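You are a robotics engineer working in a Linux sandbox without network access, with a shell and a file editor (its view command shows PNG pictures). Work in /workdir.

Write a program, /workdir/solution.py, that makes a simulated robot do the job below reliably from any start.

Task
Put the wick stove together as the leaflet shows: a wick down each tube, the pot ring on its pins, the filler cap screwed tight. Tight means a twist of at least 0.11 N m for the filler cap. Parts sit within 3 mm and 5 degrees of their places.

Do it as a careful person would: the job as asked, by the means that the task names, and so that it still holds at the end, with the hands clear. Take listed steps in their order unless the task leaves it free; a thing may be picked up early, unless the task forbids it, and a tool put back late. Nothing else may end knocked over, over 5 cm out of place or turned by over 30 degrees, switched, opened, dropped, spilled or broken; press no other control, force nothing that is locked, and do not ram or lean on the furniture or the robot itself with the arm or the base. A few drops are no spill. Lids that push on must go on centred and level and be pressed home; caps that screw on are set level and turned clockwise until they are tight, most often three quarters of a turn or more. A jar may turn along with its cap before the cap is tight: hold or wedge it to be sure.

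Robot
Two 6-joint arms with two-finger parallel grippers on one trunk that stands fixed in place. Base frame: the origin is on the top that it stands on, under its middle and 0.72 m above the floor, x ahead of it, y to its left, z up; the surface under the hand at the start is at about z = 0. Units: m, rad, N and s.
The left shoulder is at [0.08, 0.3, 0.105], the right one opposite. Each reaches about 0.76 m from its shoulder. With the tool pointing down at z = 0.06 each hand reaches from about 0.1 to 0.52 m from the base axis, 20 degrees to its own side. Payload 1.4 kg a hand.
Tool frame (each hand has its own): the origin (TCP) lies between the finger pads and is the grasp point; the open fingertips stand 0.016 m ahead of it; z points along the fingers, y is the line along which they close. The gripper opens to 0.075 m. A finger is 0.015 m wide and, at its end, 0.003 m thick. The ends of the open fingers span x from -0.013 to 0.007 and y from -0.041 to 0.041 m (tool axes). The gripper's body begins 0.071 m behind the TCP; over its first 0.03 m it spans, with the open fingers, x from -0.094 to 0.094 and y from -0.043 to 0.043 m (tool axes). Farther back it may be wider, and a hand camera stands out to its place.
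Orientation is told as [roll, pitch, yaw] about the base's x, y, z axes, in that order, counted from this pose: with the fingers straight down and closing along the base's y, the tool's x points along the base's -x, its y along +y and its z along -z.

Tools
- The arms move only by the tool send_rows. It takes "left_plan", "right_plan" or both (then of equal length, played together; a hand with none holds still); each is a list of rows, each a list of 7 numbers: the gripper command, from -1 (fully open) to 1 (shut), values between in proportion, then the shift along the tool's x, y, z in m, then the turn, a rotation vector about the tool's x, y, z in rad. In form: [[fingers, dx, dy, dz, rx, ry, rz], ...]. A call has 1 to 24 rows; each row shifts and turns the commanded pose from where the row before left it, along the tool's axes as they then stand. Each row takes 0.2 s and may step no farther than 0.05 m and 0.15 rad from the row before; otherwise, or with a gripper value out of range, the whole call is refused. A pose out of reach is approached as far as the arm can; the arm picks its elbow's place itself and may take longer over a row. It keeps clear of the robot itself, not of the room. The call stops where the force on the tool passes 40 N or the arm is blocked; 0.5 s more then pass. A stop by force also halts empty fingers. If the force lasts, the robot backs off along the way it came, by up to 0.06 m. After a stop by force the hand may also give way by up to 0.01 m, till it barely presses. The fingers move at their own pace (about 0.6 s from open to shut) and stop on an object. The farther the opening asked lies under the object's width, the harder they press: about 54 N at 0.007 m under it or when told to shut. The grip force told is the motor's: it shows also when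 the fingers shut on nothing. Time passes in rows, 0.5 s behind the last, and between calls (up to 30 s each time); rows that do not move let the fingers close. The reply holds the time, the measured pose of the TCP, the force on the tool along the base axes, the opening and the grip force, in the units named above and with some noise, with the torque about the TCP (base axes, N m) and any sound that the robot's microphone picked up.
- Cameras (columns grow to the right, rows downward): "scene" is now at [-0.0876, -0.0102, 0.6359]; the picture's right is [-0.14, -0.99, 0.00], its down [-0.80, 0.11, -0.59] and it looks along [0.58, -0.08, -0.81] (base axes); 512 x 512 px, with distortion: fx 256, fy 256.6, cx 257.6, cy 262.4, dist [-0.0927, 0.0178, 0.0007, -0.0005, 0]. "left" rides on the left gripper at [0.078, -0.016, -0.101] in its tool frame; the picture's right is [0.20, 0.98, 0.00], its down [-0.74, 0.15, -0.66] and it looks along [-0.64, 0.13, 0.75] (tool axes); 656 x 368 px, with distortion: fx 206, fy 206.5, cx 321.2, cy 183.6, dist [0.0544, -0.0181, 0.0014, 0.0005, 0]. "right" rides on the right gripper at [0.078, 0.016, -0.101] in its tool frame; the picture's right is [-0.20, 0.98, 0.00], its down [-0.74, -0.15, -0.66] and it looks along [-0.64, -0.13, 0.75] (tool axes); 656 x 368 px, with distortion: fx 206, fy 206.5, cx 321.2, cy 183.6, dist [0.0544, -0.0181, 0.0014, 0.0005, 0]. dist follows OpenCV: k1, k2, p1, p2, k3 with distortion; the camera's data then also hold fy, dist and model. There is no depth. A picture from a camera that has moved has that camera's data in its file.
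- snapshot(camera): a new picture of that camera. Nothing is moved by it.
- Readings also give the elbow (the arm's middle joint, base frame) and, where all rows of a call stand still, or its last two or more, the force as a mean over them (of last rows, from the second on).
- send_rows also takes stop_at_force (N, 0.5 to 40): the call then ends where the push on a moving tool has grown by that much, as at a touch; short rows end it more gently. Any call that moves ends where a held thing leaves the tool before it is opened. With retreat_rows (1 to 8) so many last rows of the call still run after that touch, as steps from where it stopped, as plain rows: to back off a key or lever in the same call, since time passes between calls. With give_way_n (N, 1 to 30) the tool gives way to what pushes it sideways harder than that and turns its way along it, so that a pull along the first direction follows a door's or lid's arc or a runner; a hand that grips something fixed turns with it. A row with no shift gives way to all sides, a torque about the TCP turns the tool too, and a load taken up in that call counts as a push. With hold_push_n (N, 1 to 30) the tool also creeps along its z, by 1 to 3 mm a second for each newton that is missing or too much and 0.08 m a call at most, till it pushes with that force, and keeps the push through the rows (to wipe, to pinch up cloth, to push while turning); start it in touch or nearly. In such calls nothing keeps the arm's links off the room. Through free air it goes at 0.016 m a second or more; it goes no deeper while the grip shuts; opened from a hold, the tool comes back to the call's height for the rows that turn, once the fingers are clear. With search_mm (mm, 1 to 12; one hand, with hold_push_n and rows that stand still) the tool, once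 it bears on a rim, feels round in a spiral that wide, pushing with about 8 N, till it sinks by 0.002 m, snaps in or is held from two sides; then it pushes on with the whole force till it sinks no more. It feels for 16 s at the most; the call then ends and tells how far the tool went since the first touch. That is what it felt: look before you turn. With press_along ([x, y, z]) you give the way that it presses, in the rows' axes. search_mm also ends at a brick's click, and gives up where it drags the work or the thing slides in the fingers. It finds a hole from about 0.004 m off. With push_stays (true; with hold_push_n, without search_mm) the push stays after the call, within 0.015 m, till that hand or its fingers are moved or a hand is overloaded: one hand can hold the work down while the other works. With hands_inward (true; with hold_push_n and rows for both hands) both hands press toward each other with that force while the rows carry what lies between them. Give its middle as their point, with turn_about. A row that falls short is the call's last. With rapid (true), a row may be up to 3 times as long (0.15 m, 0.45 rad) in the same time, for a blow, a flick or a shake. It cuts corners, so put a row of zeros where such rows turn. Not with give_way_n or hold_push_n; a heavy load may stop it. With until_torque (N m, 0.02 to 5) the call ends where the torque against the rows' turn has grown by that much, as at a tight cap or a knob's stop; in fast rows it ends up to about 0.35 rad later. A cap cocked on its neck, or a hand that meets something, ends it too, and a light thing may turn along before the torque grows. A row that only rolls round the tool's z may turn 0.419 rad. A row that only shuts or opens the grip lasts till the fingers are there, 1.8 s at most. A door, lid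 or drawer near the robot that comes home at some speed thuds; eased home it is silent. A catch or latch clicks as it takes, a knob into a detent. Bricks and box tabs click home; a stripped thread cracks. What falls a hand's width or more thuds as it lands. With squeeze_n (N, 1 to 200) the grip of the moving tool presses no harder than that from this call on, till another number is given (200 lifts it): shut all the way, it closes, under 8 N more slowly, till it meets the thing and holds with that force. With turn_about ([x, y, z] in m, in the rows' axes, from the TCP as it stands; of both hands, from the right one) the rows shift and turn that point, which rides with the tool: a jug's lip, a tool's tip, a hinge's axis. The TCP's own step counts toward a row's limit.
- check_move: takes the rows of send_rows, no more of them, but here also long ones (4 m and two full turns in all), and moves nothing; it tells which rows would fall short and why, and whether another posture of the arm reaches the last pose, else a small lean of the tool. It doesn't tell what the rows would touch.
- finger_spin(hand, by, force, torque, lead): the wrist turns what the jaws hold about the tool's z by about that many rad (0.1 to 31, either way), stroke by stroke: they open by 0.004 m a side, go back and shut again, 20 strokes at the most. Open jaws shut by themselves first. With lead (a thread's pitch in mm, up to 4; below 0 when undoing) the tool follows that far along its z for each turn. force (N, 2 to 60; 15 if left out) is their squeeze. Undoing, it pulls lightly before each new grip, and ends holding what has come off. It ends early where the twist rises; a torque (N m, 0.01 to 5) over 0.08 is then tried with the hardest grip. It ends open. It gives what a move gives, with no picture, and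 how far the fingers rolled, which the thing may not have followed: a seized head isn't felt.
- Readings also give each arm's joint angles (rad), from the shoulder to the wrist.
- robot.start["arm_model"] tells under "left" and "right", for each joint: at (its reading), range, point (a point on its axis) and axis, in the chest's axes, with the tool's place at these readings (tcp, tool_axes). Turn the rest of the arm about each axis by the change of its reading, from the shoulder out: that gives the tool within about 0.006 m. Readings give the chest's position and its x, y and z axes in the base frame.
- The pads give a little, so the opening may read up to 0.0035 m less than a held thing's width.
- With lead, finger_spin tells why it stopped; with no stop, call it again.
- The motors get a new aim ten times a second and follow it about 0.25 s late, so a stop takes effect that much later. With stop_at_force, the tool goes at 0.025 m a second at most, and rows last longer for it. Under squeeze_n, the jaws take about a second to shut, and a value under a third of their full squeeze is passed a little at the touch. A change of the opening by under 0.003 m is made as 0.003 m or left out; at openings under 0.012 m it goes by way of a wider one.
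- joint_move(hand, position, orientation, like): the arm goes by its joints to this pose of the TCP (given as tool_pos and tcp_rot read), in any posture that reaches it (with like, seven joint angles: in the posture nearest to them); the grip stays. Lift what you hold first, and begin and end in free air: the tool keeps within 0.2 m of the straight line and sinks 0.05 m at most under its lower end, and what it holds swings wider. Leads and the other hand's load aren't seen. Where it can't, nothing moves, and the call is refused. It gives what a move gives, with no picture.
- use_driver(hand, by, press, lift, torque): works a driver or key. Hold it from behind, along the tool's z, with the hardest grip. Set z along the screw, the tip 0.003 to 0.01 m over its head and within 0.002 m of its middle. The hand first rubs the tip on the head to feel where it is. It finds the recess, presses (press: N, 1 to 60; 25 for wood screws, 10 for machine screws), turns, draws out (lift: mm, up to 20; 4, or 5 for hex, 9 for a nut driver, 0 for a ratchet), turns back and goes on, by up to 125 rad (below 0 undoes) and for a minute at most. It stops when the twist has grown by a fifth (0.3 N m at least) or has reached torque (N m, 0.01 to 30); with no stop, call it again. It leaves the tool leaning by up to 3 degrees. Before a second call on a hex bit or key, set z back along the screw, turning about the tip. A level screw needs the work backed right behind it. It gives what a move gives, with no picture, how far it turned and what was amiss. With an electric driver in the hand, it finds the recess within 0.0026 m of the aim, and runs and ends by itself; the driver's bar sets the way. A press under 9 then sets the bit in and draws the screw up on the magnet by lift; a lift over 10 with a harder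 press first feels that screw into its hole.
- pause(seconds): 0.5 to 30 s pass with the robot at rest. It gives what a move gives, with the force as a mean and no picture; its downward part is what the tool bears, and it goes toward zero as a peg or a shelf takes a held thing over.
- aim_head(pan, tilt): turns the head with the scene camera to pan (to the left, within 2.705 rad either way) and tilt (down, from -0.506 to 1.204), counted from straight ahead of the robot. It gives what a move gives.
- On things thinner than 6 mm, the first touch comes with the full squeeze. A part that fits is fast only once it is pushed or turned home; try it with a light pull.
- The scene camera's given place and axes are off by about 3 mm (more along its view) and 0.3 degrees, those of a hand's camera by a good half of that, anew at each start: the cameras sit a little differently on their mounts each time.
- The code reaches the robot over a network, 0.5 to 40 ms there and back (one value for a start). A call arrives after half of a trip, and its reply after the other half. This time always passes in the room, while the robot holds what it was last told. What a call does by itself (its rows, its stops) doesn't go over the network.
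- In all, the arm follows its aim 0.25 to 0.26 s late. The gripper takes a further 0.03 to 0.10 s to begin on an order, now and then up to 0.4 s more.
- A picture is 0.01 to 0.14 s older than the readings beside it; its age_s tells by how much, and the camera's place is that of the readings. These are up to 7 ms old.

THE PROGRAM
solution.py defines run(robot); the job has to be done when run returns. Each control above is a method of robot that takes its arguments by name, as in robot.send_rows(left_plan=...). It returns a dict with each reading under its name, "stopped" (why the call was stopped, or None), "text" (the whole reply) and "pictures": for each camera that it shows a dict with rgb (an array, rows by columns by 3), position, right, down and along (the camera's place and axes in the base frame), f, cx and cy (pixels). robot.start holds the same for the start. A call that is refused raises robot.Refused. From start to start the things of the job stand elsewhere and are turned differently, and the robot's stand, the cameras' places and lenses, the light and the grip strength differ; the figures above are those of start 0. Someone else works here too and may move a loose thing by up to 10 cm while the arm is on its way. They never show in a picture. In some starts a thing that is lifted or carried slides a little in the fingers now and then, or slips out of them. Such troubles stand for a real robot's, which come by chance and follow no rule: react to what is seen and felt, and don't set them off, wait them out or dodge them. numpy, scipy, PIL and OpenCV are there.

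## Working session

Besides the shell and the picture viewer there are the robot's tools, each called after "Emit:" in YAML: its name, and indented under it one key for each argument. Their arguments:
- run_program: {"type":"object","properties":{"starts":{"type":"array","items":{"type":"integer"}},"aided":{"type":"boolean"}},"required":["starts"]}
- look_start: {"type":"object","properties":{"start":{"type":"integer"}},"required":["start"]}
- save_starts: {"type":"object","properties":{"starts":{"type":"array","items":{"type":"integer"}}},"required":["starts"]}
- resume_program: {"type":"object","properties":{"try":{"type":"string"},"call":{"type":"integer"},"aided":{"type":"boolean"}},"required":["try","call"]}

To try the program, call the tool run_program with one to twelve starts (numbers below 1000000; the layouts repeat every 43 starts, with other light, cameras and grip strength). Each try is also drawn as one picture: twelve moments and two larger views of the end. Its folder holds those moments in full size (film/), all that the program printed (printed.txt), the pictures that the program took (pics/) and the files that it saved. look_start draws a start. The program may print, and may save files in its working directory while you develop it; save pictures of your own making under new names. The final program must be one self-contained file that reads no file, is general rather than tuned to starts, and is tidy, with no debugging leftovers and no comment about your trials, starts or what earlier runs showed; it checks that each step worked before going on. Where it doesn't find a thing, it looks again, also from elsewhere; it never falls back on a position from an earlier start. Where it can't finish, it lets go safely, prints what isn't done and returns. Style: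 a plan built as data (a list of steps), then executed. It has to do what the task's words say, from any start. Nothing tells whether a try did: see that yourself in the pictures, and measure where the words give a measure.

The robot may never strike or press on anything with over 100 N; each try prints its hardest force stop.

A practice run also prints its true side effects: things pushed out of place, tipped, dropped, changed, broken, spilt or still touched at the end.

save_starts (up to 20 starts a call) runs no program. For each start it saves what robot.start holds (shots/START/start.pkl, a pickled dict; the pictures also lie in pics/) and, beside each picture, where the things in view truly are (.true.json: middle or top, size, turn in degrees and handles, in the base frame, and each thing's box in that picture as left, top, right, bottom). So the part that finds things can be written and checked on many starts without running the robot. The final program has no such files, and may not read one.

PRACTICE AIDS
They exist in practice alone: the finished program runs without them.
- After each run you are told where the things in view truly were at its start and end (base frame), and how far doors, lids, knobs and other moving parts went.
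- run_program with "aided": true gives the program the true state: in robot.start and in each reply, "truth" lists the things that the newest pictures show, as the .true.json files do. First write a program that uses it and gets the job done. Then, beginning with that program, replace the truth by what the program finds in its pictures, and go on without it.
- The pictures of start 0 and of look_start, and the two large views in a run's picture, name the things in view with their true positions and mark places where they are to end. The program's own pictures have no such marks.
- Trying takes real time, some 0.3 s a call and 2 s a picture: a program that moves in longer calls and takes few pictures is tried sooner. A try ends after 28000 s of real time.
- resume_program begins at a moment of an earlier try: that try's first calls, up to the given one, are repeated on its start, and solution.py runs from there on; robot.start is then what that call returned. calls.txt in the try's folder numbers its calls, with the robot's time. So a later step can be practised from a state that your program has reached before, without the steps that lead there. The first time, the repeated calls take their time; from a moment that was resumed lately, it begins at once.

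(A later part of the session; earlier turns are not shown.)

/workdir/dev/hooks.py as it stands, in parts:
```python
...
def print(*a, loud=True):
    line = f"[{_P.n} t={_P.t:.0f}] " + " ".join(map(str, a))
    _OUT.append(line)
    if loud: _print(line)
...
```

View /workdir/view/b.png

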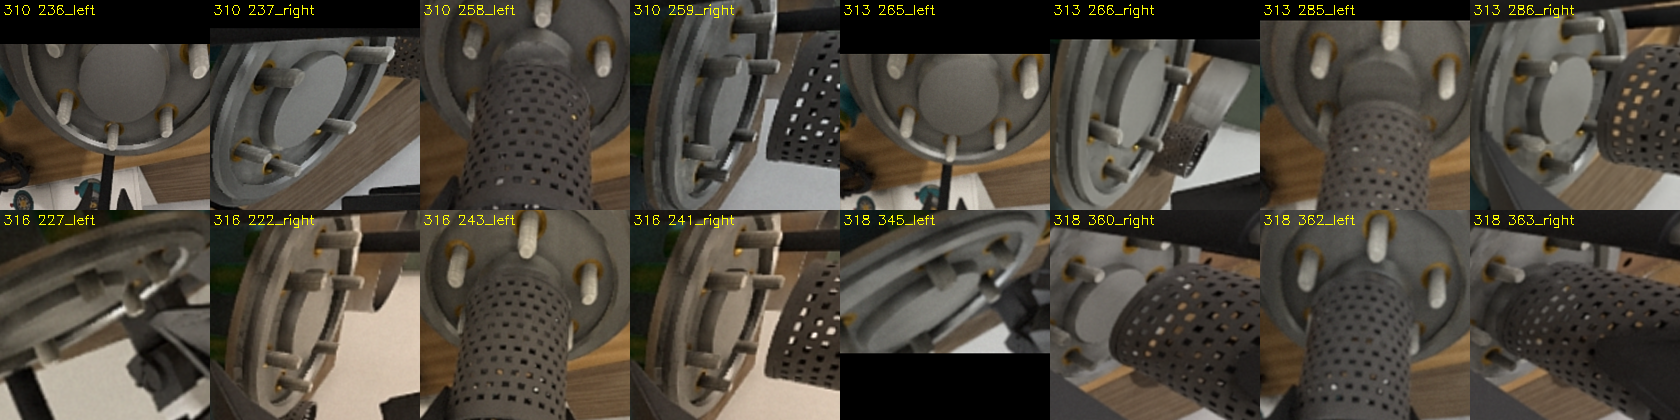

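View /workdir/view/a.png

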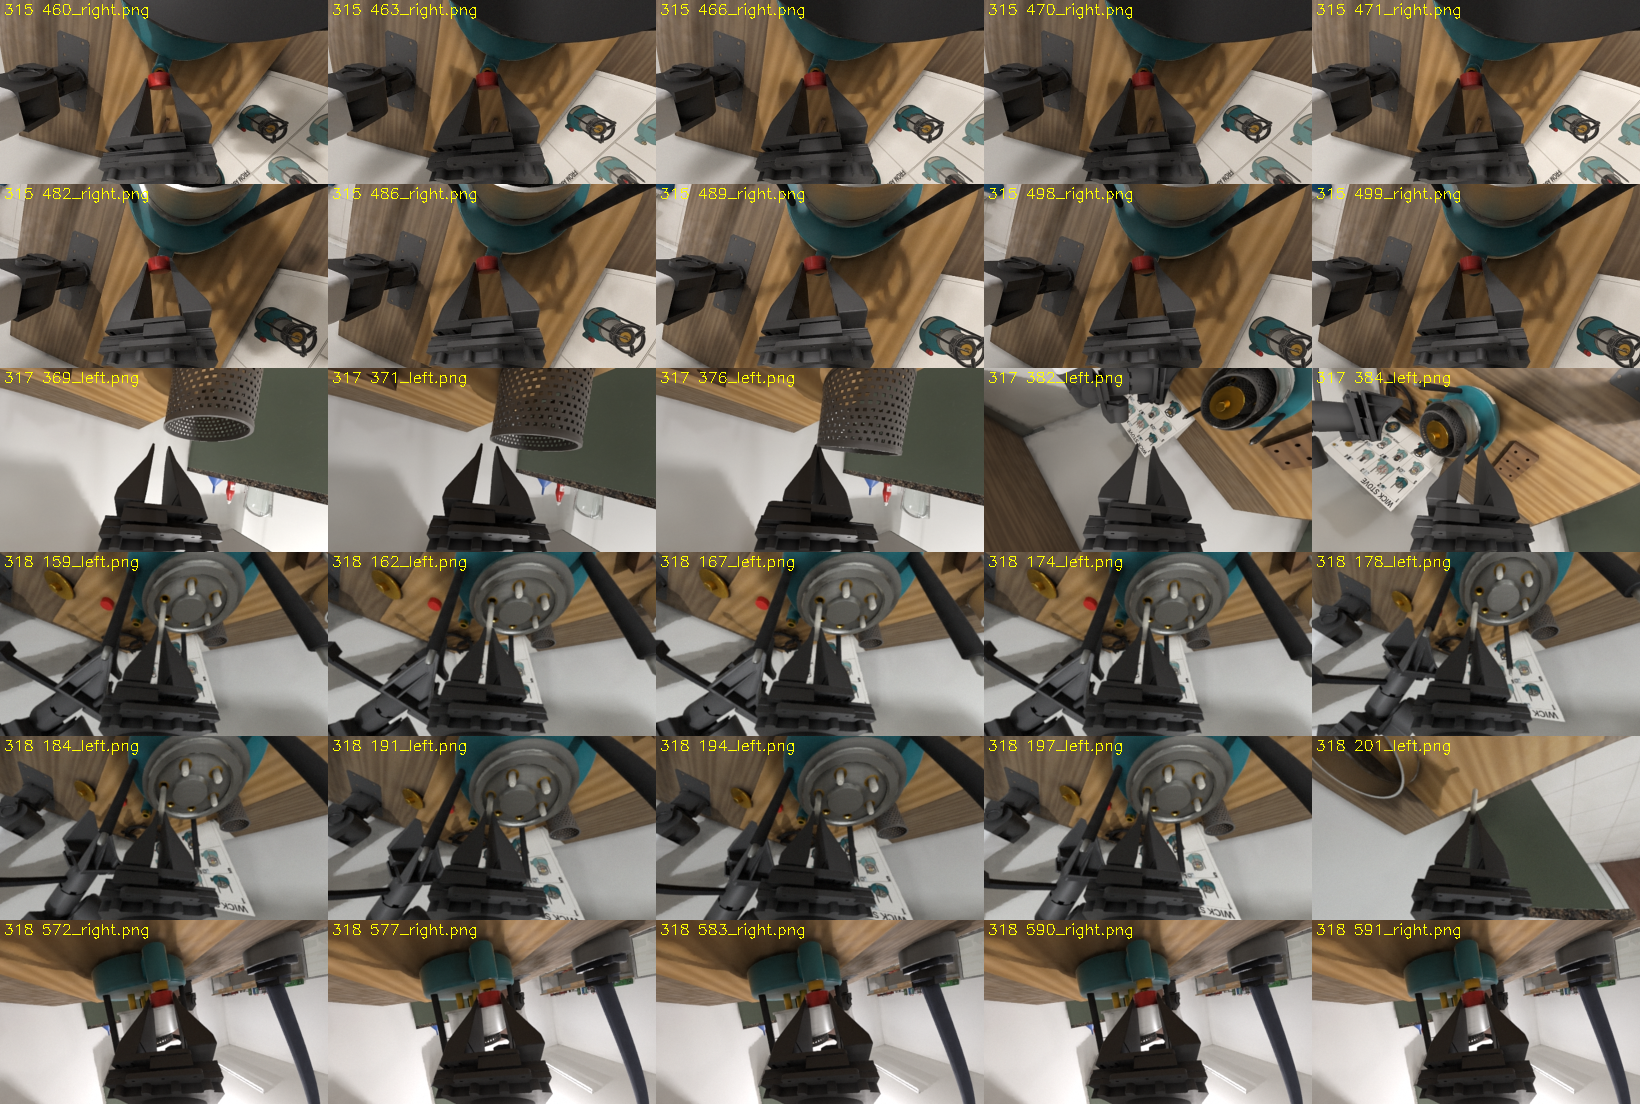

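```bash
cd /workdir && sed -n 372,402p runs/036_start317/calls.txt | tr '\n' ';'; echo; python3 - <<'E'
import cv2,glob,numpy as np,os
def tile(f,k):
    im=cv2.imread(f); h=300; im=cv2.resize(im,(int(im.shape[1]*h/im.shape[0]),h),interpolation=cv2.INTER_AREA); o=np.zeros((h,535,3),np.uint8); o[:,:im.shape[1]]=im[:,:535]
    cv2.putText(o,f'{k} {os.path.basename(f)}',(3,14),0,0.5,(0,255,255),1); return o
d='/workdir/runs/036_start317'; num=lambda f:int(os.path.basename(f)[:3])
F=[f for f in sorted(glob.glob(d+'/pics/*.png')) if 376<=num(f)<=420]; print([os.path.basename(f) for f in F])
F=F[:12]; T=[tile(f,317) for f in F]
cv2.imwrite('view/a.png',np.vstack([np.hstack(T[i:i+3]) for i in range(0,12,3)]))
E
grep -n "to be seen in the hand" -B14 -A6 src/k_skills.py
```

```text
372 678.2 s send_rows;373 678.2 s snapshot;374 678.5 s snapshot;375 678.7 s snapshot;376 679.0 s snapshot;377 679.3 s snapshot;378 682.6 s send_rows;379 682.6 s snapshot;380 686.0 s send_rows;381 686.0 s snapshot;382 686.4 s snapshot;383 686.6 s snapshot;384 691.3 s send_rows;385 691.3 s snapshot;386 700.4 s send_rows;387 700.4 s snapshot;388 707.8 s send_rows;389 709.1 s send_rows;390 714.5 s send_rows;391 715.4 s send_rows;392 715.4 s snapshot;393 717.0 s send_rows;394 717.0 s snapshot;395 718.7 s send_rows;396 720.2 s send_rows;397 722.0 s send_rows;398 722.0 s snapshot;399 727.8 s send_rows;400 728.2 s snapshot;401 728.5 s snapshot;402 730.4 s send_rows;
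['376_left.png', '379_scene.png', '382_left.png', '384_left.png', '385_scene.png', '387_right.png', '389_right.png', '391_left.png', '394_right.png', '396_left.png', '398_left.png', '399_scene.png', '402_right.png', '405_right.png', '409_left.png', '411_right.png', '412_left.png', '413_right.png', '414_left.png', '415_right.png', '417_right.png', '419_right.png', '420_left.png']
279-    origin = part.frame()[:3, 3]
280-    return np.sqrt(np.linalg.eigvalsh(bench.belief.spread_of(part.sway(origin) - bench.stove.sway(origin))[:2, :2])[-1])
281-
282-
283-def watch(bench, part, step, move):
284-    """Looks at a held part with both hands. The free one goes on to other places till the part's pose is certain."""
285-    arm, rays = move.arm, []
286-    part.loosen(doubt(0.1, 0.2))
287-    seen = arm.grips() and bench.either_sees(part)
288-    while arm.grips() and len(rays) < 3 and not (seen and blur_of(bench, part) < MOST_BLUR):
289-        rays.append(part.middle() - arm.partner.camera.frame()[:3, 3])
290-        post_watch(bench, part, step, move, rays)
291-        seen = bench.either_sees(part) or seen
292-    if not seen:
293:        raise Setback(f"the {part.name} isn't to be seen in the hand")
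294-
295-
296-def set_down(bench, part, step, move):
297-    """Lowers a held part into its seat, lining it up by both hands' cameras."""
298-    arm, move = move.arm, move._replace(taking=None)
299-
```

View /workdir/view/a.png

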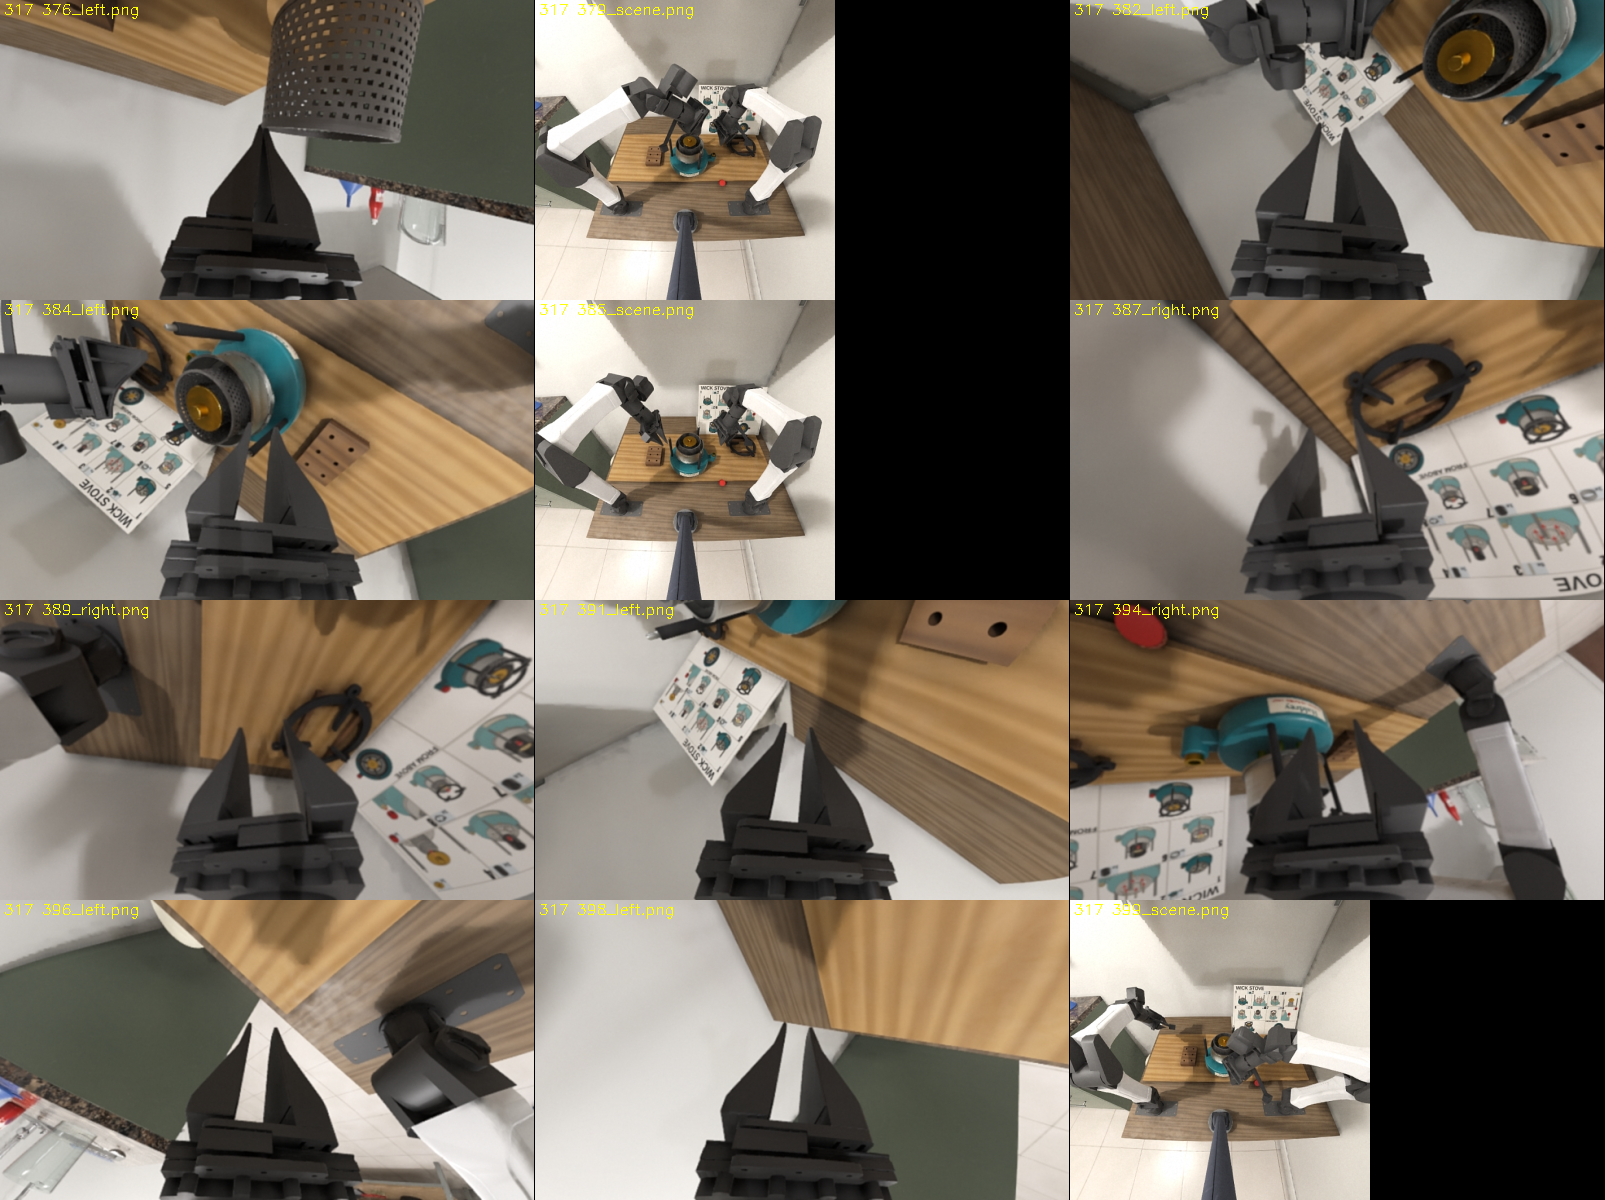

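```bash
cd /workdir && md5sum solution.py runs/035_start300/solution.py runs/036_start319/solution.py && grep -n -E "^(import|from) " solution.py && echo "file/aid use:" && grep -n -E "pickle|imread|imwrite|np\.load|np\.save|truth|[^._a-z]open\(" solution.py; cat runs/03[56]_start3*/printed.txt | grep twist | awk '{print $5}' | sort -n | sed -n '1p;$p'; cat runs/03[56]_start3*/printed.txt | grep -c "put together"; python3 - <<'E'
import numpy as np
# tank centre, inner, outer, shield, spreader, cap (mm, from the end lists of 310-319)
D=[((315,59),(314,79),(314,79),(315,79),(314,79),(314,-48)),((266,-91),(265,-70),(265,-70),(265,-71),(264,-69),(266,-198)),((265,-91),(264,-70),(265,-70),(265,-71),(264,-71),(265,-198)),((315,59),(315,80),(316,80),(316,79),(314,80),(315,-48)),((265,9),(265,29),(265,29),(265,29),(265,29),(264,-98)),((265,-91),(265,-70),(265,-70),(266,-70),(265,-70),(266,-198)),((315,59),(315,79),(316,79),(316,79),(314,80),(313,-49)),((315,-41),(315,-21),(315,-20),(315,-21),(314,-20),(315,-148)),((315,59),(314,79),(315,79),(315,79),(315,79),(314,-48)),((315,-41),(315,-20),(316,-20),(315,-20),(314,-20),(314,-148))]
D=np.array(D,float); ax=D[:,:1]+[0,21]
print('worst off axis (mm):',np.linalg.norm(D[:,1:5]-ax,axis=2).max().round(1),' cap:',np.linalg.norm(D[:,5]-ax[:,0]-[0,-128],axis=1).max().round(1))
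E
```

```text
92a0159345cc771a5944ed6bd633ec34  solution.py
92a0159345cc771a5944ed6bd633ec34  runs/035_start300/solution.py
92a0159345cc771a5944ed6bd633ec34  runs/036_start319/solution.py
6:from collections import namedtuple
7:from functools import cached_property
9:import cv2
10:import numpy as np
11:from scipy.linalg import block_diag
12:from scipy.spatial.transform import Rotation
file/aid use:
982:    def open(self, opening):
0.33
0.90
20
worst off axis (mm): 2.2  cap: 2.2
```

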